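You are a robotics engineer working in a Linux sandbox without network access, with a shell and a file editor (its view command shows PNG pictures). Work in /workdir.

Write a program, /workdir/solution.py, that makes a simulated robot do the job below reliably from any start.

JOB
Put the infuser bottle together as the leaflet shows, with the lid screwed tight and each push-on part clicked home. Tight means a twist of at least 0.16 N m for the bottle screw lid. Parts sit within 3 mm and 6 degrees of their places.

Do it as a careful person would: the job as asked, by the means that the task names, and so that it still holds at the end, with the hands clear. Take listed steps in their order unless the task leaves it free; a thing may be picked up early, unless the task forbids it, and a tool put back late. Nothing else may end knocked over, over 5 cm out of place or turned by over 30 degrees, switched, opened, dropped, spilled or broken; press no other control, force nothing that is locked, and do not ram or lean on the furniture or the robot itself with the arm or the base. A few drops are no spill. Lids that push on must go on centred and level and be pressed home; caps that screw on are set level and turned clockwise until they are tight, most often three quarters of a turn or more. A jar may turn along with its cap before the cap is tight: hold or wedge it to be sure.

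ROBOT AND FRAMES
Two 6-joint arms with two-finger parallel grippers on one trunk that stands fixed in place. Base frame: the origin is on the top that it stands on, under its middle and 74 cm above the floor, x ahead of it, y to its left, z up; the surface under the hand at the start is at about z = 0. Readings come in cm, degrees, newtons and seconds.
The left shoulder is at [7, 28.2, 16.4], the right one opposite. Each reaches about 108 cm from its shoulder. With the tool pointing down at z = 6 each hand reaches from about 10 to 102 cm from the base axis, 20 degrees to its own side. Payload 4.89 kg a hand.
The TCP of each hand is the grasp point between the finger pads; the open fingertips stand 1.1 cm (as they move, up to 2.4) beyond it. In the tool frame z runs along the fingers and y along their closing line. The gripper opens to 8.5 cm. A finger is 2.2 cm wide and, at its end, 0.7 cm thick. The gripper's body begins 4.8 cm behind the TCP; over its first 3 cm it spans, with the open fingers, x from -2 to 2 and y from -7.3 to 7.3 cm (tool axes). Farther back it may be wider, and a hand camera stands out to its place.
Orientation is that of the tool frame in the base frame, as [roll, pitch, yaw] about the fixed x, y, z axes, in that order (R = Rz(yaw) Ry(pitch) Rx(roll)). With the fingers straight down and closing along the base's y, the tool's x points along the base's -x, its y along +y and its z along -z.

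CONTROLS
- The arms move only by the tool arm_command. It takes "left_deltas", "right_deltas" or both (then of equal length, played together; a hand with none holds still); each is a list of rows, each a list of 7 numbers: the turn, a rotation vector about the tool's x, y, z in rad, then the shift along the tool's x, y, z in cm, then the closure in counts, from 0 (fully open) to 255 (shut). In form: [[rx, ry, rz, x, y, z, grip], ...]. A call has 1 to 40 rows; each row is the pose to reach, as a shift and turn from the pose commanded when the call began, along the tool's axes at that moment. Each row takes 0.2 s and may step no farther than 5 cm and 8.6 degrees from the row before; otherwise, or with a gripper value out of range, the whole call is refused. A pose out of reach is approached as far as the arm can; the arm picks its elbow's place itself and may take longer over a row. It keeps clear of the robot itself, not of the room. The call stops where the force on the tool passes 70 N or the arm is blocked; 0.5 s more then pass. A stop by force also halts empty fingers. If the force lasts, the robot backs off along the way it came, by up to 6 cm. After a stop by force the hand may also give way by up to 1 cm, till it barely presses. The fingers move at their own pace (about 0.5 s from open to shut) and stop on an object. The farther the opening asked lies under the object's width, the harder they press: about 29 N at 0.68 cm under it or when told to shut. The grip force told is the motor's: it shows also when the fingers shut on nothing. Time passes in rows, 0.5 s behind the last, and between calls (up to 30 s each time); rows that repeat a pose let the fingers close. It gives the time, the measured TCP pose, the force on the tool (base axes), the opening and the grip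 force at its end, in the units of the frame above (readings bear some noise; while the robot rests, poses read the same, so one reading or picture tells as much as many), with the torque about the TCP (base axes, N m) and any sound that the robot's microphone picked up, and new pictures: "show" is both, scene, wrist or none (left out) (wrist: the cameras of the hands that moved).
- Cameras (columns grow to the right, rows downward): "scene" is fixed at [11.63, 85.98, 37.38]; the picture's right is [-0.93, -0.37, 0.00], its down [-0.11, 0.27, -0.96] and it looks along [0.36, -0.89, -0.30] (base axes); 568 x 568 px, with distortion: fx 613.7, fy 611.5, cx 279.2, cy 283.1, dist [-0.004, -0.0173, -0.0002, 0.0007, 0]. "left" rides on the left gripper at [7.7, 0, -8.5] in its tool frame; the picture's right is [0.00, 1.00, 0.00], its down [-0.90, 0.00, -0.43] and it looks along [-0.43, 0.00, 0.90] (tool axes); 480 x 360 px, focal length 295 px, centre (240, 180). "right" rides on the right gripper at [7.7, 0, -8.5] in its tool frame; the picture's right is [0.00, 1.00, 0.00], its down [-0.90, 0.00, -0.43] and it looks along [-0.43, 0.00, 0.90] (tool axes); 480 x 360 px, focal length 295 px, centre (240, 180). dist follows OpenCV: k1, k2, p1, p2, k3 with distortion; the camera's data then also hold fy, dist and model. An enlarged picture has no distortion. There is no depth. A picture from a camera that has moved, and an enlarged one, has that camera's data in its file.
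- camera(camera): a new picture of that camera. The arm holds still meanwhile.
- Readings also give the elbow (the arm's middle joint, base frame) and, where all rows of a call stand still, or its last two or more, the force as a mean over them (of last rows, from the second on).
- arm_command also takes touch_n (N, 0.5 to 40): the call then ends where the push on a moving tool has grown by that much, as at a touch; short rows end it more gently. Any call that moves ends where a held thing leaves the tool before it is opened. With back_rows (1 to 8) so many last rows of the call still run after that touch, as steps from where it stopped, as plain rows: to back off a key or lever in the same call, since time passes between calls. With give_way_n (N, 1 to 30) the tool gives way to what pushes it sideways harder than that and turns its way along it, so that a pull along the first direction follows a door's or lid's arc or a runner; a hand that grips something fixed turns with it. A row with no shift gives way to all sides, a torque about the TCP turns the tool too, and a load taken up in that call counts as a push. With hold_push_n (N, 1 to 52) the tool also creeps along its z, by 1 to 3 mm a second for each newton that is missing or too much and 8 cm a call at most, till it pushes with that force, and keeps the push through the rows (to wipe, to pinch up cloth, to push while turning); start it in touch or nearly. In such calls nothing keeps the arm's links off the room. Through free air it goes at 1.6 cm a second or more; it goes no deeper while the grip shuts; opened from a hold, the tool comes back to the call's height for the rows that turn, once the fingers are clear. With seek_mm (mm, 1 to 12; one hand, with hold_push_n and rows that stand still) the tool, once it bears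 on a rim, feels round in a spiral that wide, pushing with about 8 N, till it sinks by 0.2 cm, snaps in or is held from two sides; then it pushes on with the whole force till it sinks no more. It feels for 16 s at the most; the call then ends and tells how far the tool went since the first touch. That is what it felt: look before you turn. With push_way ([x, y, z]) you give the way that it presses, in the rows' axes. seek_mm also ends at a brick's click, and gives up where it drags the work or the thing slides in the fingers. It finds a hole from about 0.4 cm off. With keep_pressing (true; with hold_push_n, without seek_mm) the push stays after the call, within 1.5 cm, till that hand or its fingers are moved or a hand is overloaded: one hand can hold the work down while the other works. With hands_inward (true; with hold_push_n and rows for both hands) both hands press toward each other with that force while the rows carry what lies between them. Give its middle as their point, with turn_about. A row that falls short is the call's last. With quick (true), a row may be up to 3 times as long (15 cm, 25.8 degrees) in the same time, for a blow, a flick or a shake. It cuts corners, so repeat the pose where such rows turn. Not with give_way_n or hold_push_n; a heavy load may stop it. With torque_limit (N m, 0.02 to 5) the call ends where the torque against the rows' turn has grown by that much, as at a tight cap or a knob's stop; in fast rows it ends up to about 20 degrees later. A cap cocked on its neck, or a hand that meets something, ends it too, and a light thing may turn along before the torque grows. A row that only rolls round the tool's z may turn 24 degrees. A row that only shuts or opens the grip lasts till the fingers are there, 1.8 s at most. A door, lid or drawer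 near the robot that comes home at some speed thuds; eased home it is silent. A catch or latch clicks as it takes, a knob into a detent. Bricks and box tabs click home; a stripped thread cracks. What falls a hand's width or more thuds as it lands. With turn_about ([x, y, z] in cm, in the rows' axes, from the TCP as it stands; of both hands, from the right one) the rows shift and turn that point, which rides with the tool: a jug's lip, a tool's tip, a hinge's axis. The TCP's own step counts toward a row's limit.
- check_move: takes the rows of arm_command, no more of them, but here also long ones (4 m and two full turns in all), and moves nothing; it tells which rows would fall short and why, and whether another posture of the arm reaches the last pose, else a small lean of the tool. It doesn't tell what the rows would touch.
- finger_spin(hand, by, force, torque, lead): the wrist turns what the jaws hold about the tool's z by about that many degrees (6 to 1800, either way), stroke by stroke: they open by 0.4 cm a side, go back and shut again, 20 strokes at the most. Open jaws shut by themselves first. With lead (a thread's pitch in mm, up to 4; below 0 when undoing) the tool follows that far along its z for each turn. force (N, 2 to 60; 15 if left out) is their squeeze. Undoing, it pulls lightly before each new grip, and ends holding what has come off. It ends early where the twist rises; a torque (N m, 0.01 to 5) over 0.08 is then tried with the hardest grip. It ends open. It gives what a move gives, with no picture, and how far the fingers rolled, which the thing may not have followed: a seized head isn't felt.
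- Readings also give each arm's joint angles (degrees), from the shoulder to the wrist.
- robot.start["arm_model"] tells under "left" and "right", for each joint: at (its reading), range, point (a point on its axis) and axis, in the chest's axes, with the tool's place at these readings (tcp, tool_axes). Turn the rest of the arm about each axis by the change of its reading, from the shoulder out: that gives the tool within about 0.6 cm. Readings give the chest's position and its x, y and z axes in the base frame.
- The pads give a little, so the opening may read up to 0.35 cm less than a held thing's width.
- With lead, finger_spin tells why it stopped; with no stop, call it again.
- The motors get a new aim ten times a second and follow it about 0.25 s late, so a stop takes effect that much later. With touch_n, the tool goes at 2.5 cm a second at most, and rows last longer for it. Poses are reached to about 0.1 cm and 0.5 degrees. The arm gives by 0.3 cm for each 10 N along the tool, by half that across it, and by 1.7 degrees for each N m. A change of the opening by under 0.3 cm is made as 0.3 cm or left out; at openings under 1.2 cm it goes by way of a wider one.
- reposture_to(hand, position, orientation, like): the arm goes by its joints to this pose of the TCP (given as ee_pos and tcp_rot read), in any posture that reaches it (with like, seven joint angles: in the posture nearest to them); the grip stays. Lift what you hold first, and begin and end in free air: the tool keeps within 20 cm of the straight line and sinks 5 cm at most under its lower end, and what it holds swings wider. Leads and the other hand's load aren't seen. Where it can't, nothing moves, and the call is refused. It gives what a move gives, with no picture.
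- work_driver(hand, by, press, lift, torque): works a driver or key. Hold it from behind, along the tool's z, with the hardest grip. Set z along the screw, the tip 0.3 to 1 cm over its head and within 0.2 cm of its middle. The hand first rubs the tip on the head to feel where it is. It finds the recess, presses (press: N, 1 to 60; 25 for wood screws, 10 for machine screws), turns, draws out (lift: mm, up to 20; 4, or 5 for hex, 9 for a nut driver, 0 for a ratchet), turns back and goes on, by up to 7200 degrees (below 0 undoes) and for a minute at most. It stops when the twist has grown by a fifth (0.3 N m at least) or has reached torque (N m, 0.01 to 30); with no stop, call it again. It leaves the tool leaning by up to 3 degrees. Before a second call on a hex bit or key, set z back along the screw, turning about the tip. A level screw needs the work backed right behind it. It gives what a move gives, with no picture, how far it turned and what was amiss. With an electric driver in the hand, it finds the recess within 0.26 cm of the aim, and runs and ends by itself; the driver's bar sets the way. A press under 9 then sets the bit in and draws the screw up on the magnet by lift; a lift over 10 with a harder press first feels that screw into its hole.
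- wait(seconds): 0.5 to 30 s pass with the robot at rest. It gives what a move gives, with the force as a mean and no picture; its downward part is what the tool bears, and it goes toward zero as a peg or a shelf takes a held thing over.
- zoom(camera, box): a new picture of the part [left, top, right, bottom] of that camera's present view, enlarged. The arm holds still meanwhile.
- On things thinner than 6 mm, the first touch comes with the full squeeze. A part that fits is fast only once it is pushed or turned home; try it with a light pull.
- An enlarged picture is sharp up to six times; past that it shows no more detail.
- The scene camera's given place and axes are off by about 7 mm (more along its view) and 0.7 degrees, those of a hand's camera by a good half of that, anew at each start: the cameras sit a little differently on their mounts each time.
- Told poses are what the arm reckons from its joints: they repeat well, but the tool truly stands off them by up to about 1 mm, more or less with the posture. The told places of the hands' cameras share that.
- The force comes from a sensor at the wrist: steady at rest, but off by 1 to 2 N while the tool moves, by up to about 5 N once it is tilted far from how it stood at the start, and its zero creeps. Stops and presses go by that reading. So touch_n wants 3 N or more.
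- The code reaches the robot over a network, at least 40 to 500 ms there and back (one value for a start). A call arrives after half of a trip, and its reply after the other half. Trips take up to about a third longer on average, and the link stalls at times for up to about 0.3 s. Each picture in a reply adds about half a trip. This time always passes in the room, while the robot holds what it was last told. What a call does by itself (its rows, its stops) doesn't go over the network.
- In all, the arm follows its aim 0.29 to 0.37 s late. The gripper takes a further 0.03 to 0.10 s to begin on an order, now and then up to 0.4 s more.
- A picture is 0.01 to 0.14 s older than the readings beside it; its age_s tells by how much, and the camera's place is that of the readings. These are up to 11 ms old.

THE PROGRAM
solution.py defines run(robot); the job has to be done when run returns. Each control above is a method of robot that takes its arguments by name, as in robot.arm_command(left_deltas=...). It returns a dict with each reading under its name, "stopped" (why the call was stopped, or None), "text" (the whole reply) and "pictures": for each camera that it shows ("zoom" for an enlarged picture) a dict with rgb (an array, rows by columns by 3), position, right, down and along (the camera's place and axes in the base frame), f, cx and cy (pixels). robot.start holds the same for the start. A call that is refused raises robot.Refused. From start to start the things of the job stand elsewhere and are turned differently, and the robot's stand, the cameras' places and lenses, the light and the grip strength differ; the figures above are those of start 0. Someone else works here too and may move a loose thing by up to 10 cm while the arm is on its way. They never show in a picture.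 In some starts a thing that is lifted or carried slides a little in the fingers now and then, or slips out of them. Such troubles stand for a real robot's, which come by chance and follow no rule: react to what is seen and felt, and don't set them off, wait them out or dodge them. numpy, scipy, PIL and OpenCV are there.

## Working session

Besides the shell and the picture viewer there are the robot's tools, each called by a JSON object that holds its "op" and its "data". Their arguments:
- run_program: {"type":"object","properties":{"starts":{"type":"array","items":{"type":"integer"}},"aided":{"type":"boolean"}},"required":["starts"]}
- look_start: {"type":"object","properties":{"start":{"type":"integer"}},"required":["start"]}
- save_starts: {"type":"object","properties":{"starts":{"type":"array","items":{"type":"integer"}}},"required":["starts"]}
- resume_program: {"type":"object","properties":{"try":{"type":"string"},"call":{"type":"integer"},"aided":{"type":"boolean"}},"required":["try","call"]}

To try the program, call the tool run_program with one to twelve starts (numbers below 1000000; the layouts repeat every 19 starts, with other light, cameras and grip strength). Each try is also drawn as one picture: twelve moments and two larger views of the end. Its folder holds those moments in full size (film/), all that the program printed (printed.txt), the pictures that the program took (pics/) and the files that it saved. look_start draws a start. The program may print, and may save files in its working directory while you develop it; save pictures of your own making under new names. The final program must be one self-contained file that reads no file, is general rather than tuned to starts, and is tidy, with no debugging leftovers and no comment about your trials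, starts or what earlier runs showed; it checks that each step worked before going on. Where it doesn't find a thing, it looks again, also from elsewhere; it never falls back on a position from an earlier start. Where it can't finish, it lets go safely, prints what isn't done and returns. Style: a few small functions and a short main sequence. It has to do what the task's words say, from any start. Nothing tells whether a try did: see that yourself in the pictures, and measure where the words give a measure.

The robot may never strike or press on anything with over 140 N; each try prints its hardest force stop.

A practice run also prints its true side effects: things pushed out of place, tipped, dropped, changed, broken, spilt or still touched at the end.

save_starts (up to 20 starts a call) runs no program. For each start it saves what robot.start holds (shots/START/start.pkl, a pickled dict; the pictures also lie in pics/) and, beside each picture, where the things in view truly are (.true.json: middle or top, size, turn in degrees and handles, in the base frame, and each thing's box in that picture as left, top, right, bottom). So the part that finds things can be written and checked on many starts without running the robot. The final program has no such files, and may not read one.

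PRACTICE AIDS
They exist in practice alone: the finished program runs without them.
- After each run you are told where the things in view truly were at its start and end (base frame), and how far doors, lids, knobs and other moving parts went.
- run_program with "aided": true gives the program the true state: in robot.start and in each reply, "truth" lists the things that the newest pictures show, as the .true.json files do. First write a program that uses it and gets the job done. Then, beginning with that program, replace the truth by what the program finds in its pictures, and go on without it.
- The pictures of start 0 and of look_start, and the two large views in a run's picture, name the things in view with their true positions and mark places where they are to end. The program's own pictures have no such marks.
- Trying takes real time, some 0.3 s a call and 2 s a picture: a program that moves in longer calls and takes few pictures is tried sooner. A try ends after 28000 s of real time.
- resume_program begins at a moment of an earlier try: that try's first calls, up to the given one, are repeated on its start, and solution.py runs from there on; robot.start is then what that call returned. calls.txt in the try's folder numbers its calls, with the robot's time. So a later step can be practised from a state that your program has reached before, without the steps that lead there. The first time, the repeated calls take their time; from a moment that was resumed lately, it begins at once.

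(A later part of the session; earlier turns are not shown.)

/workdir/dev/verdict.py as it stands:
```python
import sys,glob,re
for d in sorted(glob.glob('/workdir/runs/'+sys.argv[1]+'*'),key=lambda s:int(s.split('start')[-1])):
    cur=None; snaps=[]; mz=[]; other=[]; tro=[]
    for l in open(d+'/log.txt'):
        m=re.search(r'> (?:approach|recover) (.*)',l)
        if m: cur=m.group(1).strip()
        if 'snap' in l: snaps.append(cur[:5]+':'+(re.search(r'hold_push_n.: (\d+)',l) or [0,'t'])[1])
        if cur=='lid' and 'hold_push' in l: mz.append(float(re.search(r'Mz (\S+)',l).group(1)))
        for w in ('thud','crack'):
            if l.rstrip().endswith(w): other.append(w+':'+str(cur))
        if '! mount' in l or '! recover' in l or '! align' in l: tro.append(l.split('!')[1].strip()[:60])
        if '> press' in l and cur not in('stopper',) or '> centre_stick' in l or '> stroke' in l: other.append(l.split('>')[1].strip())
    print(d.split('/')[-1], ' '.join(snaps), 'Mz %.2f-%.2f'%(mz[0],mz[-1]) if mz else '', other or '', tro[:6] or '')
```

{"op": "run_program", "data": {"starts": [84,85,86,87,88,89,90,91,92,93,94,95]}}

```text
start 84: the program ran to its end; ended at 1106 s after 759 calls; force stops 1, the hardest at 70 N; side effects: none; picture: runs/045_start84/film.png
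truly, at the start (base frame, cm): grip sleeve middle [41.9, -5.5, 3.4], turned 39.0 degrees; carry loop middle [24.0, 22.2, 2.0], turned -90.0 degrees; infuser basket middle [34.9, 29.1, 5.8], turned 109.0 degrees; ice stick middle [36.0, 5.8, 4.8], turned -132.0 degrees; seal ring middle [24.0, -18.0, 2.0], turned -90.0 degrees; bottle body middle [45.4, 14.3, 3.5], turned -90.0 degrees; ice stick stopper middle [41.7, -30.5, 1.9], turned -173.0 degrees; strainer middle [32.5, -18.0, 2.6], turned -90.0 degrees; bottle screw lid middle [40.8, -21.8, 3.3], turned 20.0 degrees; spout cap middle [33.9, -25.8, 2.1], turned -18.0 degrees; bottle leaflet middle [59.8, -6.0, 13.3], turned -90.0 degrees; purple stock tumbler middle [63.0, -52.5, 4.5], turned 90.0 degrees; red stock tumbler middle [62.5, -61.0, 4.5], turned 90.0 degrees; bottle work board middle [32.5, -6.0, 1.1], turned -90.0 degrees; bottle boot middle [28.5, -6.0, 2.1], turned -90.0 degrees
truly, at the end (base frame, cm): grip sleeve middle [28.8, -5.8, 5.8], turned 55.0 degrees; carry loop middle [28.8, -7.3, 14.4], turned -90.0 degrees; infuser basket middle [28.8, -5.8, 12.7], turned 65.0 degrees; ice stick middle [28.8, -5.7, 12.1], turned -145.0 degrees; bottle body middle [28.8, -5.8, 8.8], turned 2.0 degrees; bottle screw lid middle [28.8, -5.8, 17.2], turned -171.0 degrees; drinking spout middle [28.8, -5.8, 20.3], turned -24.0 degrees; spout cap middle [28.8, -5.8, 21.0], turned 12.0 degrees; purple stock tumbler middle [63.0, -52.5, 4.5], turned 90.0 degrees; red stock tumbler middle [62.5, -61.0, 4.5], turned 90.0 degrees; bottle leaflet middle [59.8, -6.0, 13.3], turned -90.0 degrees
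the seal ring slipped out of the fingers
the bottle is assembled

start 85: the program ran to its end; ended at 1110 s after 815 calls; force stops 0; side effects: none; picture: runs/045_start85/film.png
truly, at the start (base frame, cm): grip sleeve middle [29.2, 24.5, 3.4], turned 59.0 degrees; carry loop middle [19.0, 32.2, 2.0], turned -90.0 degrees; infuser basket middle [24.3, 41.7, 5.8], turned -27.0 degrees; ice stick middle [36.4, -17.0, 4.8], turned 23.0 degrees; seal ring middle [19.0, -8.0, 2.0], turned -90.0 degrees; bottle body middle [40.4, 0.1, 3.5], turned 150.0 degrees; ice stick stopper middle [34.6, -22.6, 1.9], turned 161.0 degrees; strainer middle [27.5, -8.0, 2.6], turned -90.0 degrees; bottle screw lid middle [39.1, 11.5, 3.3], turned 93.0 degrees; spout cap middle [23.6, -13.2, 2.1], turned 101.0 degrees; bottle leaflet middle [54.8, 4.0, 13.3], turned -90.0 degrees; purple stock tumbler middle [58.0, -42.5, 4.5], turned 90.0 degrees; yellow stock tumbler middle [58.5, 50.5, 4.5], turned 90.0 degrees; blue stock tumbler middle [48.5, 57.5, 4.5], turned 90.0 degrees; green stock tumbler middle [57.0, 59.0, 4.5], turned 90.0 degrees; red stock tumbler middle [57.5, -51.0, 4.5], turned 90.0 degrees
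truly, at the end (base frame, cm): grip sleeve middle [23.5, 4.1, 5.8], turned 12.0 degrees; carry loop middle [23.5, 2.5, 14.4], turned -89.0 degrees; infuser basket middle [23.5, 4.0, 12.7], turned -114.0 degrees; ice stick middle [23.6, 4.0, 12.1], turned 50.0 degrees; bottle body middle [23.5, 4.1, 8.8], turned -169.0 degrees; bottle screw lid middle [23.5, 4.1, 17.2], turned -135.0 degrees; drinking spout middle [23.5, 4.1, 20.3], turned -161.0 degrees; spout cap middle [23.5, 4.1, 21.0], turned 117.0 degrees; purple stock tumbler middle [58.0, -42.5, 4.5], turned 90.0 degrees; blue stock tumbler middle [48.5, 57.5, 4.5], turned 90.0 degrees; red stock tumbler middle [57.5, -51.0, 4.5], turned 90.0 degrees; yellow stock tumbler middle [58.5, 50.5, 4.5], turned 90.0 degrees; green stock tumbler middle [57.0, 59.0, 4.5], turned 90.0 degrees
the left arm was held up: None
the bottle is assembled

start 86: the program ran to its end; ended at 1553 s after 922 calls; force stops 0; side effects: none; picture: runs/045_start86/film.png
truly, at the start (base frame, cm): grip sleeve middle [32.0, 10.9, 3.4], turned -156.0 degrees; carry loop middle [24.0, 22.2, 2.0], turned -90.0 degrees; infuser basket middle [31.8, 26.9, 5.8], turned -99.0 degrees; ice stick middle [44.7, -0.6, 4.8], turned 112.0 degrees; seal ring middle [24.0, -18.0, 2.0], turned -90.0 degrees; bottle body middle [41.0, 15.0, 8.4], turned -90.0 degrees; ice stick stopper middle [38.6, -33.2, 1.9], turned -101.0 degrees; strainer middle [32.5, -18.0, 2.6], turned -90.0 degrees; bottle screw lid middle [38.4, -1.1, 3.3], turned 70.0 degrees; drinking spout middle [18.8, -21.6, 2.3], turned 60.0 degrees; spout cap middle [31.5, -26.7, 2.1], turned 47.0 degrees; bottle leaflet middle [59.8, -6.0, 13.3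], turned -90.0 degrees; purple stock tumbler middle [63.0, -52.5, 4.5], turned 90.0 degrees; red stock tumbler middle [62.5, -61.0, 4.5], turned 90.0 degrees; bottle work board middle [32.5, -6.0, 1.1], turned -90.0 degrees; bottle boot middle [28.5, -6.0, 2.1], turned -90.0 degrees
truly, at the end (base frame, cm): grip sleeve middle [28.6, -5.9, 5.8], turned -179.0 degrees; carry loop middle [28.6, -7.4, 14.4], turned -89.0 degrees; infuser basket middle [28.6, -5.8, 12.7], turned -145.0 degrees; ice stick middle [28.6, -5.7, 12.1], turned 116.0 degrees; bottle body middle [28.6, -5.9, 8.8], turned -138.0 degrees; bottle screw lid middle [28.6, -5.9, 17.2], turned -130.0 degrees; drinking spout middle [28.6, -5.9, 20.3], turned 75.0 degrees; spout cap middle [28.6, -5.9, 21.0], turned 77.0 degrees; purple stock tumbler middle [63.0, -52.5, 4.5], turned 90.0 degrees; red stock tumbler middle [62.5, -61.0, 4.5], turned 90.0 degrees; bottle leaflet middle [59.8, -6.0, 13.3], turned -90.0 degrees
the body slipped out of the fingers
the strainer slipped out of the fingers
the bottle is assembled

start 87: the program ran to its end; ended at 1160 s after 684 calls; force stops 0; side effects: none; picture: runs/045_start87/film.png
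truly, at the start (base frame, cm): grip sleeve middle [48.7, -4.1, 3.4], turned -178.0 degrees; carry loop middle [29.0, 32.2, 2.0], turned -90.0 degrees; infuser basket middle [45.5, 34.5, 5.8], turned 38.0 degrees; ice stick middle [52.1, -11.3, 4.8], turned 20.0 degrees; seal ring middle [29.0, -8.0, 2.0], turned -90.0 degrees; bottle body middle [32.5, 12.8, 3.5], turned 141.0 degrees; ice stick stopper middle [49.4, -20.9, 1.9], turned -174.0 degrees; strainer middle [37.5, -8.0, 2.6], turned -90.0 degrees; bottle screw lid middle [50.0, 6.2, 3.3], turned 62.0 degrees; drinking spout middle [26.9, -13.3, 2.3], turned -46.0 degrees; spout cap middle [35.5, -14.8, 2.1], turned 105.0 degrees; purple stock tumbler middle [68.0, -42.5, 4.5], turned 90.0 degrees; yellow stock tumbler middle [68.5, 50.5, 4.5], turned 90.0 degrees; red stock tumbler middle [67.5, -51.0, 4.5], turned 90.0 degrees; bottle leaflet middle [64.8, 4.0, 13.3], turned -90.0 degrees; blue stock tumbler middle [58.5, 57.5, 4.5], turned 90.0 degrees
truly, at the end (base frame, cm): grip sleeve middle [33.8, 4.1, 5.8], turned -161.0 degrees; carry loop middle [33.8, 2.5, 14.4], turned -88.0 degrees; infuser basket middle [33.8, 3.9, 12.7], turned -5.0 degrees; ice stick middle [33.8, 3.9, 12.1], turned 47.0 degrees; bottle body middle [33.8, 4.0, 8.8], turned -179.0 degrees; bottle screw lid middle [33.8, 4.0, 17.2], turned -138.0 degrees; drinking spout middle [33.8, 4.0, 20.3], turned -24.0 degrees; spout cap middle [33.8, 4.0, 21.0], turned 121.0 degrees; blue stock tumbler middle [58.5, 57.5, 4.5], turned 90.0 degrees; purple stock tumbler middle [68.0, -42.5, 4.5], turned 90.0 degrees; red stock tumbler middle [67.5, -51.0, 4.5], turned 90.0 degrees; yellow stock tumbler middle [68.5, 50.5,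 4.5], turned 90.0 degrees; green stock tumbler middle [67.0, 59.0, 4.5], turned 90.0 degrees
the bottle is assembled

start 88: the program ran to its end; ended at 1329 s after 864 calls; force stops 0; side effects: none; picture: runs/045_start88/film.png
truly, at the start (base frame, cm): grip sleeve middle [35.7, -22.2, 3.4], turned -47.0 degrees; carry loop middle [19.0, 17.2, 2.0], turned -90.0 degrees; infuser basket middle [29.6, 15.3, 5.8], turned -157.0 degrees; ice stick middle [32.7, -4.5, 4.8], turned 176.0 degrees; seal ring middle [19.0, -23.0, 2.0], turned -90.0 degrees; bottle body middle [38.3, 10.2, 3.5], turned 69.0 degrees; strainer middle [27.5, -23.0, 2.6], turned -90.0 degrees; bottle screw lid middle [29.0, -31.9, 3.3], turned 152.0 degrees; spout cap middle [33.4, -12.6, 2.1], turned -16.0 degrees; bottle leaflet middle [54.8, -12.7, 13.3], turned -90.0 degrees; red stock tumbler middle [57.5, -66.0, 4.5], turned 90.0 degrees; purple stock tumbler middle [58.0, -57.5, 4.5], turned 90.0 degrees; bottle work board middle [27.5, -11.0, 1.1], turned -90.0 degrees
truly, at the end (base frame, cm): grip sleeve middle [23.5, -11.1, 5.8], turned -24.0 degrees; carry loop middle [23.5, -12.5, 14.4], turned -92.0 degrees; infuser basket middle [23.6, -11.0, 12.7], turned 173.0 degrees; bottle body middle [23.5, -11.0, 8.8], turned -8.0 degrees; bottle screw lid middle [23.5, -11.0, 17.2], turned -84.0 degrees; drinking spout middle [23.5, -11.0, 20.3], turned 116.0 degrees; spout cap middle [23.5, -11.0, 21.0], turned -1.0 degrees; blue stock tumbler middle [48.5, 42.5, 4.5], turned 90.0 degrees; green stock tumbler middle [57.0, 44.0, 4.5], turned 90.0 degrees; yellow stock tumbler middle [58.5, 35.5, 4.5], turned 90.0 degrees; purple stock tumbler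 middle [58.0, -57.5, 4.5], turned 90.0 degrees; red stock tumbler middle [57.5, -66.0, 4.5], turned 90.0 degrees; bottle leaflet middle [54.8, -12.7, 13.3], turned -90.0 degrees
the bottle is assembled

start 89: the program ran to its end; ended at 1047 s after 744 calls; force stops 0; side effects: none; picture: runs/045_start89/film.png
truly, at the start (base frame, cm): grip sleeve middle [27.8, 2.5, 3.4], turned 88.0 degrees; carry loop middle [24.0, 22.2, 2.0], turned -90.0 degrees; infuser basket middle [40.0, 29.3, 5.8], turned -73.0 degrees; ice stick middle [37.2, -13.7, 4.8], turned -24.0 degrees; seal ring middle [24.0, -18.0, 2.0], turned -90.0 degrees; bottle body middle [43.6, -12.7, 3.5], turned 124.0 degrees; ice stick stopper middle [43.2, -30.5, 1.9], turned 124.0 degrees; strainer middle [32.5, -18.0, 2.6], turned -90.0 degrees; bottle screw lid middle [43.7, -22.9, 3.3], turned -32.0 degrees; drinking spout middle [15.7, -31.5, 1.4], turned -82.0 degrees; spout cap middle [37.4, -21.8, 2.1], turned -90.0 degrees; purple stock tumbler middle [63.0, -52.5, 4.5], turned 90.0 degrees; bottle leaflet middle [59.8, -6.0, 13.3], turned -90.0 degrees; red stock tumbler middle [62.5, -61.0, 4.5], turned 90.0 degrees; bottle work board middle [32.5, -6.0, 1.1], turned -90.0 degrees; bottle boot middle [28.5, -6.0, 2.1], turned -90.0 degrees
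truly, at the end (base frame, cm): grip sleeve middle [28.7, -5.6, 5.8], turned 85.0 degrees; carry loop middle [28.7, -7.2, 14.4], turned -90.0 degrees; infuser basket middle [28.7, -5.7, 12.7], turned -118.0 degrees; ice stick middle [28.8, -5.7, 12.1], turned -13.0 degrees; bottle body middle [28.7, -5.7, 8.8], turned 66.0 degrees; bottle screw lid middle [28.7, -5.7, 17.2], turned 169.0 degrees; drinking spout middle [28.7, -5.7, 20.3], turned -87.0 degrees; spout cap middle [28.7, -5.7, 21.0], turned -60.0 degrees; yellow stock tumbler middle [63.5, 40.5, 4.5], turned 90.0 degrees; purple stock tumbler middle [63.0, -52.5, 4.5], turned 90.0 degrees; red stock tumbler middle [62.5, -61.0, 4.5], turned 90.0 degrees; bottle leaflet middle [59.8, -6.0, 13.3], turned -90.0 degrees
the bottle is assembled

start 90: the program ran to its end; ended at 884 s after 654 calls; force stops 0; side effects: none; picture: runs/045_start90/film.png
truly, at the start (base frame, cm): grip sleeve middle [47.8, 2.9, 3.4], turned -131.0 degrees; carry loop middle [29.0, 27.2, 2.0], turned -90.0 degrees; infuser basket middle [39.3, 34.0, 5.8], turned 86.0 degrees; ice stick middle [47.7, 18.3, 4.8], turned -56.0 degrees; seal ring middle [29.0, -13.0, 2.0], turned -90.0 degrees; bottle body middle [32.0, 18.0, 3.5], turned 166.0 degrees; ice stick stopper middle [40.0, -32.9, 1.9], turned 96.0 degrees; strainer middle [37.5, -13.0, 2.6], turned -90.0 degrees; bottle screw lid middle [47.2, -19.1, 3.3], turned 26.0 degrees; drinking spout middle [30.5, -31.3, 2.3], turned -8.0 degrees; spout cap middle [34.3, -19.1, 2.1], turned -157.0 degrees; bottle leaflet middle [64.8, -1.0, 13.3], turned -90.0 degrees; purple stock tumbler middle [68.0, -47.5, 4.5], turned 90.0 degrees; red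 stock tumbler middle [67.5, -56.0, 4.5], turned 90.0 degrees; bottle work board middle [37.5, -1.0, 1.1], turned -90.0 degrees; bottle boot middle [33.5, -1.0, 2.1], turned -90.0 degrees
truly, at the end (base frame, cm): grip sleeve middle [33.7, -1.0, 5.8], turned -148.0 degrees; carry loop middle [33.7, -2.4, 14.4], turned -90.0 degrees; infuser basket middle [33.7, -1.0, 12.7], turned 40.0 degrees; ice stick middle [33.7, -1.0, 12.1], turned -83.0 degrees; bottle body middle [33.7, -0.9, 8.8], turned -149.0 degrees; bottle screw lid middle [33.7, -0.9, 17.2], turned -130.0 degrees; drinking spout middle [33.7, -0.9, 20.3], turned 38.0 degrees; spout cap middle [33.7, -0.9, 21.0], turned -128.0 degrees; purple stock tumbler middle [68.0, -47.5, 4.5], turned 90.0 degrees; yellow stock tumbler middle [68.5, 45.5, 4.5], turned 90.0 degrees; red stock tumbler middle [67.5, -56.0, 4.5], turned 90.0 degrees
the bottle is assembled

start 91: the program ran to its end; ended at 987 s after 675 calls; force stops 0; side effects: none; picture: runs/045_start91/film.png
truly, at the start (base frame, cm): grip sleeve middle [49.9, -12.1, 3.4], turned 166.0 degrees; carry loop middle [29.0, 17.2, 2.0], turned -90.0 degrees; infuser basket middle [40.9, 23.8, 5.8], turned 168.0 degrees; ice stick middle [31.4, 3.7, 4.8], turned 30.0 degrees; seal ring middle [29.0, -23.0, 2.0], turned -90.0 degrees; bottle body middle [42.6, 11.2, 3.5], turned 174.0 degrees; ice stick stopper middle [33.7, -47.5, 1.9], turned -30.0 degrees; strainer middle [37.5, -23.0, 2.6], turned -90.0 degrees; bottle screw lid middle [44.5, -21.1, 3.3], turned 87.0 degrees; drinking spout middle [25.0, -8.1, 2.3], turned 140.0 degrees; spout cap middle [39.9, -11.7, 2.1], turned -110.0 degrees; bottle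 leaflet middle [65.2, -9.9, 13.3], turned -89.0 degrees; purple stock tumbler middle [68.0, -57.5, 4.5], turned 90.0 degrees; bottle work board middle [37.5, -11.0, 1.1], turned -90.0 degrees; bottle boot middle [33.5, -11.0, 2.1], turned -90.0 degrees; red stock tumbler middle [67.5, -66.0, 4.5], turned 90.0 degrees
truly, at the end (base frame, cm): grip sleeve middle [33.8, -10.8, 5.8], turned 178.0 degrees; carry loop middle [33.7, -12.4, 14.4], turned -89.0 degrees; infuser basket middle [33.8, -10.9, 12.7], turned 122.0 degrees; ice stick middle [33.9, -11.1, 12.1], turned 14.0 degrees; bottle body middle [33.7, -10.9, 8.8], turned 143.0 degrees; bottle screw lid middle [33.7, -10.9, 17.2], turned -92.0 degrees; drinking spout middle [33.7, -10.9, 20.3], turned 126.0 degrees; spout cap middle [33.7, -10.9, 21.0], turned -60.0 degrees; blue stock tumbler middle [58.5, 42.5, 4.5], turned 90.0 degrees; green stock tumbler middle [67.0, 44.0, 4.5], turned 90.0 degrees; yellow stock tumbler middle [68.5, 35.5, 4.5], turned 90.0 degrees; purple stock tumbler middle [68.0, -57.5, 4.5], turned 90.0 degrees; red stock tumbler middle [67.5, -66.0, 4.5], turned 90.0 degrees; bottle boot middle [33.7, -10.9, 2.1], turned -90.0 degrees; bottle work board middle [37.5, -11.0, 1.1], turned -90.0 degrees; bottle leaflet middle [65.2, -9.9, 13.3], turned -89.0 degrees
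the bottle is assembled

start 92: the program ran to its end; ended at 981 s after 649 calls; force stops 0; side effects: none; picture: runs/045_start92/film.png
truly, at the start (base frame, cm): grip sleeve middle [32.0, 6.5, 3.4], turned -166.0 degrees; carry loop middle [29.0, 17.2, 2.0], turned -90.0 degrees; infuser basket middle [32.5, 25.6, 5.8], turned 162.0 degrees; ice stick middle [47.0, -21.8, 4.8], turned 49.0 degrees; seal ring middle [29.0, -23.0, 2.0], turned -90.0 degrees; bottle body middle [46.0, 10.0, 8.4], turned -90.0 degrees; ice stick stopper middle [40.6, -48.5, 1.9], turned -151.0 degrees; strainer middle [37.5, -23.0, 2.6], turned -90.0 degrees; bottle screw lid middle [44.4, -32.8, 3.3], turned -72.0 degrees; drinking spout middle [19.6, -22.5, 1.4], turned 73.0 degrees; spout cap middle [47.5, -4.9, 2.1], turned -50.0 degrees; bottle leaflet middle [64.8, -12.6, 13.3], turned -90.0 degrees; purple stock tumbler middle [68.0, -57.5, 4.5], turned 90.0 degrees; red stock tumbler middle [67.5, -66.0, 4.5], turned 90.0 degrees; bottle work board middle [37.5, -11.0, 1.1], turned -90.0 degrees; bottle boot middle [33.5, -11.0, 2.1], turned -90.0 degrees
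truly, at the end (base frame, cm): grip sleeve middle [33.7, -10.9, 5.8], turned -177.0 degrees; carry loop middle [33.7, -12.3, 14.4], turned -94.0 degrees; infuser basket middle [33.8, -10.9, 12.7], turned 107.0 degrees; ice stick middle [33.9, -10.8, 12.1], turned 66.0 degrees; bottle body middle [33.8, -10.8, 8.8], turned -121.0 degrees; bottle screw lid middle [33.8, -10.8, 17.2], turned 101.0 degrees; drinking spout middle [33.8, -10.8, 20.3], turned 98.0 degrees; spout cap middle [33.8, -10.8, 21.0], turned -50.0 degrees; blue stock tumbler middle [58.5, 42.5, 4.5], turned 90.0 degrees; green stock tumbler middle [67.0, 44.0, 4.5], turned 90.0 degrees; yellow stock tumbler middle [68.5, 35.5, 4.5], turned 90.0 degrees; purple stock tumbler middle [68.0, -57.5, 4.5], turned 90.0 degrees; bottle leaflet middle [64.8, -12.6, 13.3], turned -90.0 degrees; red stock tumbler middle [67.5, -66.0, 4.5], turned 90.0 degrees; bottle boot middle [33.8, -10.8, 2.1], turned -91.0 degrees; bottle work board middle [37.5, -11.0, 1.1], turned -90.0 degrees
the bottle is assembled

start 93: the program ran to its end; ended at 946 s after 649 calls; force stops 0; side effects: none; picture: runs/045_start93/film.png
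truly, at the start (base frame, cm): grip sleeve middle [42.7, -3.0, 3.4], turned 97.0 degrees; carry loop middle [29.0, 17.2, 2.0], turned -90.0 degrees; infuser basket middle [51.8, 18.4, 5.8], turned -142.0 degrees; ice stick middle [50.9, -32.2, 4.8], turned 160.0 degrees; seal ring middle [29.0, -23.0, 2.0], turned -90.0 degrees; bottle body middle [44.9, -13.6, 3.5], turned -50.0 degrees; ice stick stopper middle [36.7, -34.1, 1.9], turned -81.0 degrees; strainer middle [37.5, -23.0, 2.6], turned -90.0 degrees; bottle screw lid middle [44.4, 6.7, 3.3], turned -133.0 degrees; drinking spout middle [27.1, 0.7, 2.3], turned 44.0 degrees; spout cap middle [31.2, -27.9, 2.1], turned -9.0 degrees; bottle leaflet middle [64.8, -9.7, 13.3], turned -91.0 degrees; bottle work board middle [37.5, -11.0, 1.1], turned -90.0 degrees; purple stock tumbler middle [68.0, -57.5, 4.5], turned 90.0 degrees; bottle boot middle [33.5, -11.0, 2.1], turned -90.0 degrees; red stock tumbler middle [67.5, -66.0, 4.5], turned 90.0 degrees
truly, at the end (base frame, cm): grip sleeve middle [33.5, -11.0, 5.8], turned 76.0 degrees; carry loop middle [33.5, -12.5, 14.4], turned -89.0 degrees; infuser basket middle [33.6, -11.0, 12.7], turned -174.0 degrees; ice stick middle [33.6, -10.8, 12.1], turned -165.0 degrees; bottle body middle [33.5, -11.0, 8.8], turned -104.0 degrees; bottle screw lid middle [33.5, -11.0, 17.2], turned 9.0 degrees; drinking spout middle [33.5, -11.0, 20.3], turned 45.0 degrees; spout cap middle [33.5, -11.0, 21.0], turned 21.0 degrees; yellow stock tumbler middle [68.5, 35.5, 4.5], turned 90.0 degrees; purple stock tumbler middle [68.0, -57.5, 4.5], turned 90.0 degrees; red stock tumbler middle [67.5, -66.0, 4.5], turned 90.0 degrees; bottle boot middle [33.5, -11.0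, 2.1], turned -88.0 degrees; bottle work board middle [37.5, -11.0, 1.1], turned -90.0 degrees; bottle leaflet middle [64.8, -9.7, 13.3], turned -91.0 degrees
the bottle is assembled

start 94: the program ran to its end; ended at 1144 s after 730 calls; force stops 0; side effects: none; picture: runs/045_start94/film.png
truly, at the start (base frame, cm): grip sleeve middle [31.2, 6.1, 3.4], turned 28.0 degrees; carry loop middle [19.0, 22.2, 2.0], turned -90.0 degrees; infuser basket middle [30.3, 38.2, 2.1], turned 0.0 degrees; ice stick middle [39.1, -3.6, 4.8], turned 67.0 degrees; seal ring middle [19.0, -18.0, 2.0], turned -90.0 degrees; bottle body middle [40.3, 6.7, 3.5], turned 121.0 degrees; ice stick stopper middle [37.0, -38.0, 1.9], turned -13.0 degrees; strainer middle [27.5, -18.0, 2.6], turned -90.0 degrees; bottle screw lid middle [35.0, -24.4, 3.3], turned 166.0 degrees; spout cap middle [35.6, -10.9, 2.1], turned -176.0 degrees; bottle leaflet middle [54.9, -5.0, 13.3], turned -90.0 degrees; purple stock tumbler middle [58.0, -52.5, 4.5], turned 90.0 degrees; bottle work board middle [27.5, -6.0, 1.1], turned -90.0 degrees; red stock tumbler middle [57.5, -61.0, 4.5], turned 90.0 degrees; bottle boot middle [23.5, -6.0, 2.1], turned -90.0 degrees; yellow stock tumbler middle [58.5, 40.5, 4.5], turned 90.0 degrees
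truly, at the end (base frame, cm): grip sleeve middle [23.6, -6.0, 5.8], turned 16.0 degrees; carry loop middle [23.6, -7.4, 14.4], turned -90.0 degrees; infuser basket middle [23.6, -6.0, 12.7], turned -135.0 degrees; bottle body middle [23.6, -5.9, 8.8], turned -2.0 degrees; bottle screw lid middle [23.6, -5.9, 17.2], turned -9.0 degrees; drinking spout middle [23.6, -5.9, 20.3], turned -131.0 degrees; spout cap middle [23.6, -5.9, 21.0], turned -161.0 degrees; blue stock tumbler middle [48.5, 47.5, 4.5], turned 90.0 degrees; yellow stock tumbler middle [58.5, 40.5, 4.5], turned 90.0 degrees; green stock tumbler middle [57.0, 49.0, 4.5], turned 90.0 degrees; purple stock tumbler middle [58.0, -52.5, 4.5], turned 90.0 degrees; red stock tumbler middle [57.5, -61.0, 4.5], turned 90.0 degrees; bottle leaflet middle [54.9, -5.0, 13.3], turned -90.0 degrees
the bottle is assembled

start 95: the program ran to its end; ended at 1629 s after 908 calls; force stops 0; side effects: none; picture: runs/045_start95/film.png
truly, at the start (base frame, cm): grip sleeve middle [47.1, 25.8, 3.4], turned -168.0 degrees; carry loop middle [29.0, 32.2, 2.0], turned -90.0 degrees; infuser basket middle [37.8, 38.6, 5.8], turned -131.0 degrees; ice stick middle [39.4, 4.9, 4.8], turned 3.0 degrees; seal ring middle [29.0, -8.0, 2.0], turned -90.0 degrees; bottle body middle [45.5, 6.7, 3.5], turned 65.0 degrees; ice stick stopper middle [42.8, -22.3, 1.9], turned -136.0 degrees; strainer middle [37.5, -8.0, 2.6], turned -90.0 degrees; bottle screw lid middle [48.2, -4.0, 3.3], turned -3.0 degrees; drinking spout middle [20.6, -13.9, 1.4], turned 101.0 degrees; spout cap middle [46.1, -17.6, 2.1], turned 38.0 degrees; yellow stock tumbler middle [68.5, 50.5, 4.5], turned 90.0 degrees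; blue stock tumbler middle [58.5, 57.5, 4.5], turned 90.0 degrees; green stock tumbler middle [67.0, 59.0, 4.5], turned 90.0 degrees; bottle leaflet middle [64.5, 5.1, 13.3], turned -89.0 degrees; bottle work board middle [37.5, 4.0, 1.1], turned -90.0 degrees
truly, at the end (base frame, cm): grip sleeve middle [33.8, 4.0, 5.8], turned 152.0 degrees; carry loop middle [33.8, 2.5, 14.4], turned -89.0 degrees; infuser basket middle [33.9, 4.0, 12.7], turned 169.0 degrees; ice stick middle [33.8, 4.1, 12.1], turned 6.0 degrees; bottle body middle [33.8, 4.0, 8.8], turned -8.0 degrees; bottle screw lid middle [33.8, 4.0, 17.2], turned 169.0 degrees; drinking spout middle [33.8, 4.0, 20.3], turned 103.0 degrees; spout cap middle [33.8, 4.0, 21.0], turned 73.0 degrees; blue stock tumbler middle [58.5, 57.5, 4.5], turned 90.0 degrees; purple stock tumbler middle [68.0, -42.5, 4.5], turned 90.0 degrees; red stock tumbler middle [67.5, -51.0, 4.5], turned 90.0 degrees; yellow stock tumbler middle [68.5, 50.5, 4.5], turned 90.0 degrees; green stock tumbler middle [67.0, 59.0, 4.5], turned 90.0 degrees
the strainer does not go in
the strainer slipped out of the fingers
the bottle is assembled
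```

```bash
cd /workdir && python dev/verdict.py runs/045 ; grep -n -B25 -A12 "passed\|70 N\|force on" runs/045_start84/log.txt | grep -v "check:\|'grip': 8.5\|cand\|fit approach" | cut -c1-260 | head -90
```

```text
26-[96 162s]   = check_load body [39.49 17.98 10.05] tilt 0.3 -> 
27-[100 170s]     l {'touch_n': 4} p [40.51 18.75 11.74] tip 9.65 w 5.21 F [0.2, -0.9, -0.2] Mz -0.13 j6 -159.1  
28-[101 172s]     l {'grip': 5.1, 'gf': 2.3} p [40.51 18.76 11.74] tip 9.65 w 5.21 F [0.0, -1.3, -0.5] Mz -0.16 j6 -159.6  
29-[102 174s]     l {'grip': 5.5, 'gf': 0.2} p [40.51 18.76 11.73] tip 9.70 w 5.49 F [-0.4, -1.2, -0.1] Mz -0.14 j6 -159.6  
30-[103 175s]     l {'grip': 6.3, 'gf': 0.1} p [40.51 18.76 11.73] tip 9.87 w 6.27 F [-0.4, -1.2, -0.3] Mz -0.13 j6 -159.6  
31-[106 179s] = mount body [39.44 18.    7.92] tilt 0.4 -> False
32-[106 179s]  > approach body
33-[108 179s]   = plan_grasp body [39.44 18.    7.92] tilt 0.4 -> ('left', (345, 0, 10.5), 'w 4.45')
39-[114 189s]  > pick body left
40-[116 193s]     l {'touch_n': 4} p [39.68 18.2  16.61] tip 14.62 w 5.68 F [-0.3, 0.2, 0.1] Mz 0.01 j6 1.2  
41-[118 196s]     l {'grip': 3.43, 'gf': 27.4} p [39.66 18.22 16.62] tip 14.41 w 4.48 F [0.2, 0.3, 0.2] Mz 0.01 j6 1.0  
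42-[121 199s]  > carry_over body left
43-[130 207s]   fit locate_bottle boot [27, 28, 29] score 0.56 moved [-0.01  0.03  0.03] [28.53 -5.98  2.11] tilt 0.0
44-[130 207s]   fit locate_bottle boot [27, 28, 29] score 0.57 moved [-0.01  0.03  0.03] [28.53 -5.98  2.11] tilt 0.0
45-[130 207s]   fit locate_bottle boot [27, 28, 29] score 0.57 moved [0.   0.   0.02] [28.53 -5.97  2.13] tilt 0.0
46-[131 207s]    fit check_load body [30] score 0.44 moved [ 0.02  0.   -0.06] [28.6  -5.97 12.89] tilt 0.2
47-[131 207s]    fit check_load body [30] score 0.45 moved [ 0.03 -0.   -0.07] [28.6  -5.97 12.88] tilt 0.2
48-[131 207s]    fit check_load body [30] score 0.45 moved [ 0.03 -0.01 -0.08] [28.61 -5.98 12.87] tilt 0.2
49-[131 207s]   = check_load body [28.58 -5.97 12.95] tilt 0.1 -> 
50-[134 212s]  > lower body left
51:[138 221s]     l {'touch_n': 4} p [28.58 -5.95 17.18] tip 14.97 w 4.48 F [-0.5, 0.3, 0.2] Mz 0.01 j6 4.6 stopped in row 21 (left hand): the force on the tool changed 
52-[139 223s]    l {'hold_push_n': 14} p [28.63 -5.96 17.13] tip 14.92 w 4.48 F [-0.8, 0.2, 13.3] Mz 0.01 j6 4.5  
53-[140 226s]    l {'hold_push_n': 22} p [28.62 -6.04 16.99] tip 14.78 w 4.48 F [-0.8, 0.8, 20.5] Mz 0.01 j6 4.6  snap
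54-[141 228s]    l {'grip': 5.23, 'gf': 0.0} p [28.61 -6.03 17.03] tip 14.96 w 5.29 F [-0.3, 0.6, 0.0] Mz 0.0 j6 4.7  
55-[143 231s] = mount body [28.64 -6.08  8.87] tilt 0.3 -> True
56-[143 231s]  > approach sleeve
57-[147 236s]   = plan_grasp sleeve [42.02 -5.48  3.55] tilt 1.4 -> ('right', (60, 0, np.float64(2.48)), 'w 0.57')
63-[153 242s]  > pick sleeve right
--
177-[342 479s]   = identify stopper [ 41.76 -30.57   1.9 ] tilt 0.1 -> True
178-[344 479s]   = plan_grasp stopper [ 41.76 -30.57   1.9 ] tilt 0.1 -> ('right', (345, 0, 0.68), 'w 1.17')
184-[350 488s]  > pick stopper right
185-[354 494s]     r {'touch_n': 4} p [ 41.77 -30.64   4.72] tip 2.30 w 2.32 F [0.1, 0.3, 0.1] Mz 0.01 j6 11.8  
186-[358 499s]     r {'grip': 1.5, 'gf': 0.0} p [ 41.76 -30.58   4.71] tip 2.26 w 1.51 F [0.1, 0.0, 0.0] Mz 0.0 j6 11.8  
187-[359 501s]     r {'grip': 0.83, 'gf': 13.8} p [ 41.75 -30.58   4.72] tip 2.27 w 1.2 F [0.2, 0.0, 0.1] Mz 0.0 j6 11.9  
188-[360 502s]  > carry_over stopper right
189-[369 510s]   fit locate_bottle ice stick [67, 68, 69] score 0.35 moved [ 0.07 -0.06 -0.  ] [28.64 -6.12 12.04] tilt 0.0
190-[369 510s]   fit locate_bottle ice stick [67, 68, 69] score 0.35 moved [ 0.08 -0.06 -0.01] [28.64 -6.12 12.03] tilt 0.0
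191-[369 510s]   fit locate_bottle ice stick [67, 68, 69] score 0.35 moved [ 0.01  0.   -0.01] [28.64 -6.12 12.03] tilt 0.0
192-[370 510s]    fit check_load stopper [70] score 0.66 moved [ 0.01 -0.02 -0.05] [28.64 -6.04 20.69] tilt 0.3
193-[370 510s]    fit check_load stopper [70] score 0.67 moved [ 0.02 -0.02 -0.06] [28.64 -6.03 20.68] tilt 0.4
194-[370 510s]    fit check_load stopper [70] score 0.68 moved [ 0.03 -0.02 -0.08] [28.66 -6.03 20.66] tilt 0.9
195-[370 510s]   = check_load stopper [28.63 -6.01 20.74] tilt 0.0 -> 
196-[373 514s]  > lower stopper right
197-[377 522s]     r {'touch_n': 4} p [28.64 -6.15 19.82] tip 17.37 w 1.2 F [0.3, 0.4, 1.7] Mz 0.0 j6 9.2  
198-[381 527s]    r {'grip': 1.7, 'gf': 0.0} p [28.59 -6.07 19.93] tip 17.49 w 1.68 F [0.5, 0.4, 2.5] Mz -0.01 j6 9.4  
199-[381 527s]  > press stopper right
200-[385 532s]     r {'grip': 0.0, 'gf': 24.7} p [28.58 -6.07 22.77] tip 20.35 w 0.0 F [0.2, 0.4, -0.3] Mz 0.0 j6 9.4  
201:[389 541s]     r {'touch_n': 4} p [28.63 -6.14 19.86] tip 17.44 w 0.0 F [0.2, 0.3, 1.6] Mz 0.01 j6 9.3 stopped in row 23 (right hand): the force on the tool change 
202-[390 544s]     r {'hold_push_n': 14} p [28.7  -6.01 19.77] tip 17.35 w 0.0 F [0.3, -0.1, 14.9] Mz 0.03 j6 9.3  
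203-[391 546s]     r {'hold_push_n': 22} p [28.79 -5.98 19.65] tip 17.23 w 0.0 F [0.1, -0.4, 22.1] Mz 0.01 j6 9.3  snap
204-[393 549s] = mount stopper [28.57 -6.07 17.04] tilt 0.1 -> True
205-[393 549s]  > approach strainer
206-[395 549s]   = plan_grasp strainer [ 32.57 -18.01   2.59] tilt 0.4 -> ('right', (345, 0, 0.66), 'w 0.99')
212-[401 556s]  > pick strainer right
213-[403 559s]     r {'touch_n': 4} p [ 32.57 -18.05   5.24] tip 2.81 w 2.21 F [0.5, 0.4, 0.4] Mz 0.03 j6 34.9  
214-[405 562s]     r {'grip': 0.0, 'gf': 31.1} p [ 32.5  -18.07   5.27] tip 2.82 w 1.01 F [0.2, 0.1, 0.7] Mz 0.02 j6 35.3  
215-[407 565s]  > carry_over strainer right
216-[416 571s]   fit locate_bottle basket [73, 74, 75] score 0.44 moved [-0.06  0.03  0.01] [28.66 -6.1  12.66] tilt 0.0
217-[416 571s]   fit locate_bottle basket [73, 74, 75] score 0.44 moved [-0.06  0.03  0.01] [28.66 -6.1  12.66] tilt 0.0
218-[416 571s]   fit locate_bottle basket [73, 74, 75] score 0.45 moved [-0.  0.  0.] [28.66 -6.1  12.66] tilt 0.0
219-[417 571s]    fit check_load strainer [76] score 0.36 moved [ 0.03 -0.03  0.07] [28.74 -6.2  20.65] tilt 1.1
220-[417 571s]    fit check_load strainer [76] score 0.35 moved [ 0.02 -0.03  0.09] [28.73 -6.2  20.67] tilt 1.2
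221-[417 571s]    fit check_load strainer [76] score 0.38 moved [ 0.15  0.   -0.12] [28.86 -6.17 20.47] tilt 0.3
222-[417 571s]   = check_load strainer [28.71 -6.17 20.59] tilt 0.4 -> 
223-[420 576s]  > lower strainer right
224:[424 583s]     r {'touch_n': 4} p [28.68 -6.06 20.68] tip 18.23 w 1.01 F [0.1, 0.0, 1.2] Mz 0.02 j6 39.5 stopped in row 12 (right hand): the force on the tool change 
225-[425 585s]    r {'hold_push_n': 14} p [28.7  -6.03 20.64] tip 18.19 w 1.01 F [-0.1, -0.1, 12.7] Mz 0.01 j6 39.5  
226-[426 588s]    r {'hold_push_n': 22} p [28.76 -6.   20.49] tip 18.04 w 1.01 F [-1.1, -0.8, 21.3] Mz 0.02 j6 39.5  snap
227-[427 590s]    r {'grip': 1.8, 'gf': 0.1} p [28.76 -6.   20.53] tip 18.09 w 1.76 F [0.3, 0.6, 0.0] Mz 0.02 j6 39.5  
228-[429 593s] = mount strainer [28.79 -5.98 17.82] tilt 0.1 -> True
229-[429 593s]  > approach seal ring
230-[431 593s]   = plan_grasp seal ring [ 24.08 -18.02   2.21] tilt 0.5 -> ('right', (15, 0, np.float64(0.235)), 'w 1.95')
236-[437 599s]  > pick seal ring right
237-[441 605s]     r {'touch_n': 4} p [ 23.99 -18.1    4.34] tip 1.89 w 1.29 F [0.4, 0.4, 0.3] Mz 0.01 j6 11.7  
238:[443 607s]     r {'grip': 1.97, 'gf': 0.0} p [ 24.06 -17.97   4.53] tip 2.09 w 1.96 F [0.3, 0.1, 1.3] Mz 0.02 j6 11.4 stopped in row 2 (right hand): the force on the tool passed  
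239-[446 611s]  > carry_over seal ring right
240-[455 618s]   fit locate_bottle strainer [79, 80, 81] score 0.54 moved [-0.   -0.07 -0.  ] [28.79 -6.05 17.85] tilt 0.0
241-[455 618s]   fit locate_bottle strainer [79, 80, 81] score 0.55 moved [-0.   -0.07 -0.  ] [28.79 -6.05 17.85] tilt 0.0
242-[455 618s]   fit locate_bottle strainer [79, 80, 81] score 0.55 moved [-0. -0. -0.] [28.79 -6.05 17.85] tilt 0.0
243-[456 618s]    fit check_load seal ring [82] score 0.03 moved [-0.   -0.   -0.02] [28.75 -5.97 21.16] tilt 0.1
244-[456 618s]    fit check_load seal ring [82] score 0.08 moved [0.03 0.   1.62] [28.78 -5.97 22.8 ] tilt 0.6
245-[456 618s]    fit check_load seal ring [82] score 0.09 moved [0.28 0.14 1.36] [29.03 -5.83 22.54] tilt 0.6
246-[456 618s]   ! check_load the seal ring slipped out of the fingers
247-[456 618s]  ! carry_over the seal ring slipped out of the fingers
248-[456 618s] ! mount the seal ring slipped out of the fingers
249-[456 618s] > recover seal ring
--
266-[494 675s]   = identify seal ring [ 24.09 -18.05   1.94] tilt 0.1 -> True
269-[501 698s]   = identify seal ring [ 24.03 -18.02   1.98] tilt 0.1 -> True
```

```bash
cd /workdir && grep -n -B16 -A8 "held up" runs/045_start85/log.txt | grep -v "check:\|'grip': 8.5\|cand\|fit approach" | cut -c1-260 | head -60; grep -H "STICK off" runs/045_*/log.txt
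```

```text
108-[239 319s] = mount carry loop [23.42  3.87 14.39] tilt 0.6 -> True
109-[239 319s]  > approach basket
117-[255 324s]   = plan_grasp basket [24.3  41.63  5.6 ] tilt 2.4 -> ('left', (330, -4, 5.3), 'w 3.63')
123-[261 334s]  > pick basket left
124:[264 338s]  ! pick the left arm was held up: None
125:[264 338s] ! mount the left arm was held up: None
126-[264 338s] > recover basket
129-[294 368s]  > search basket
runs/045_start84/log.txt:[334 463s] STICK off 0.07
runs/045_start85/log.txt:[420 537s] STICK off 0.09
runs/045_start86/log.txt:[399 657s] STICK off 0.04
runs/045_start87/log.txt:[357 588s] STICK off 0.02
runs/045_start88/log.txt:[323 462s] STICK off 0.04
runs/045_start89/log.txt:[357 495s] STICK off 0.01
runs/045_start90/log.txt:[324 411s] STICK off 0.09
runs/045_start91/log.txt:[327 458s] STICK off 0.13
runs/045_start92/log.txt:[297 434s] STICK off 0.15
runs/045_start93/log.txt:[323 461s] STICK off 0.19
runs/045_start94/log.txt:[368 566s] STICK off 0.04
runs/045_start95/log.txt:[342 615s] STICK off 0.05
```

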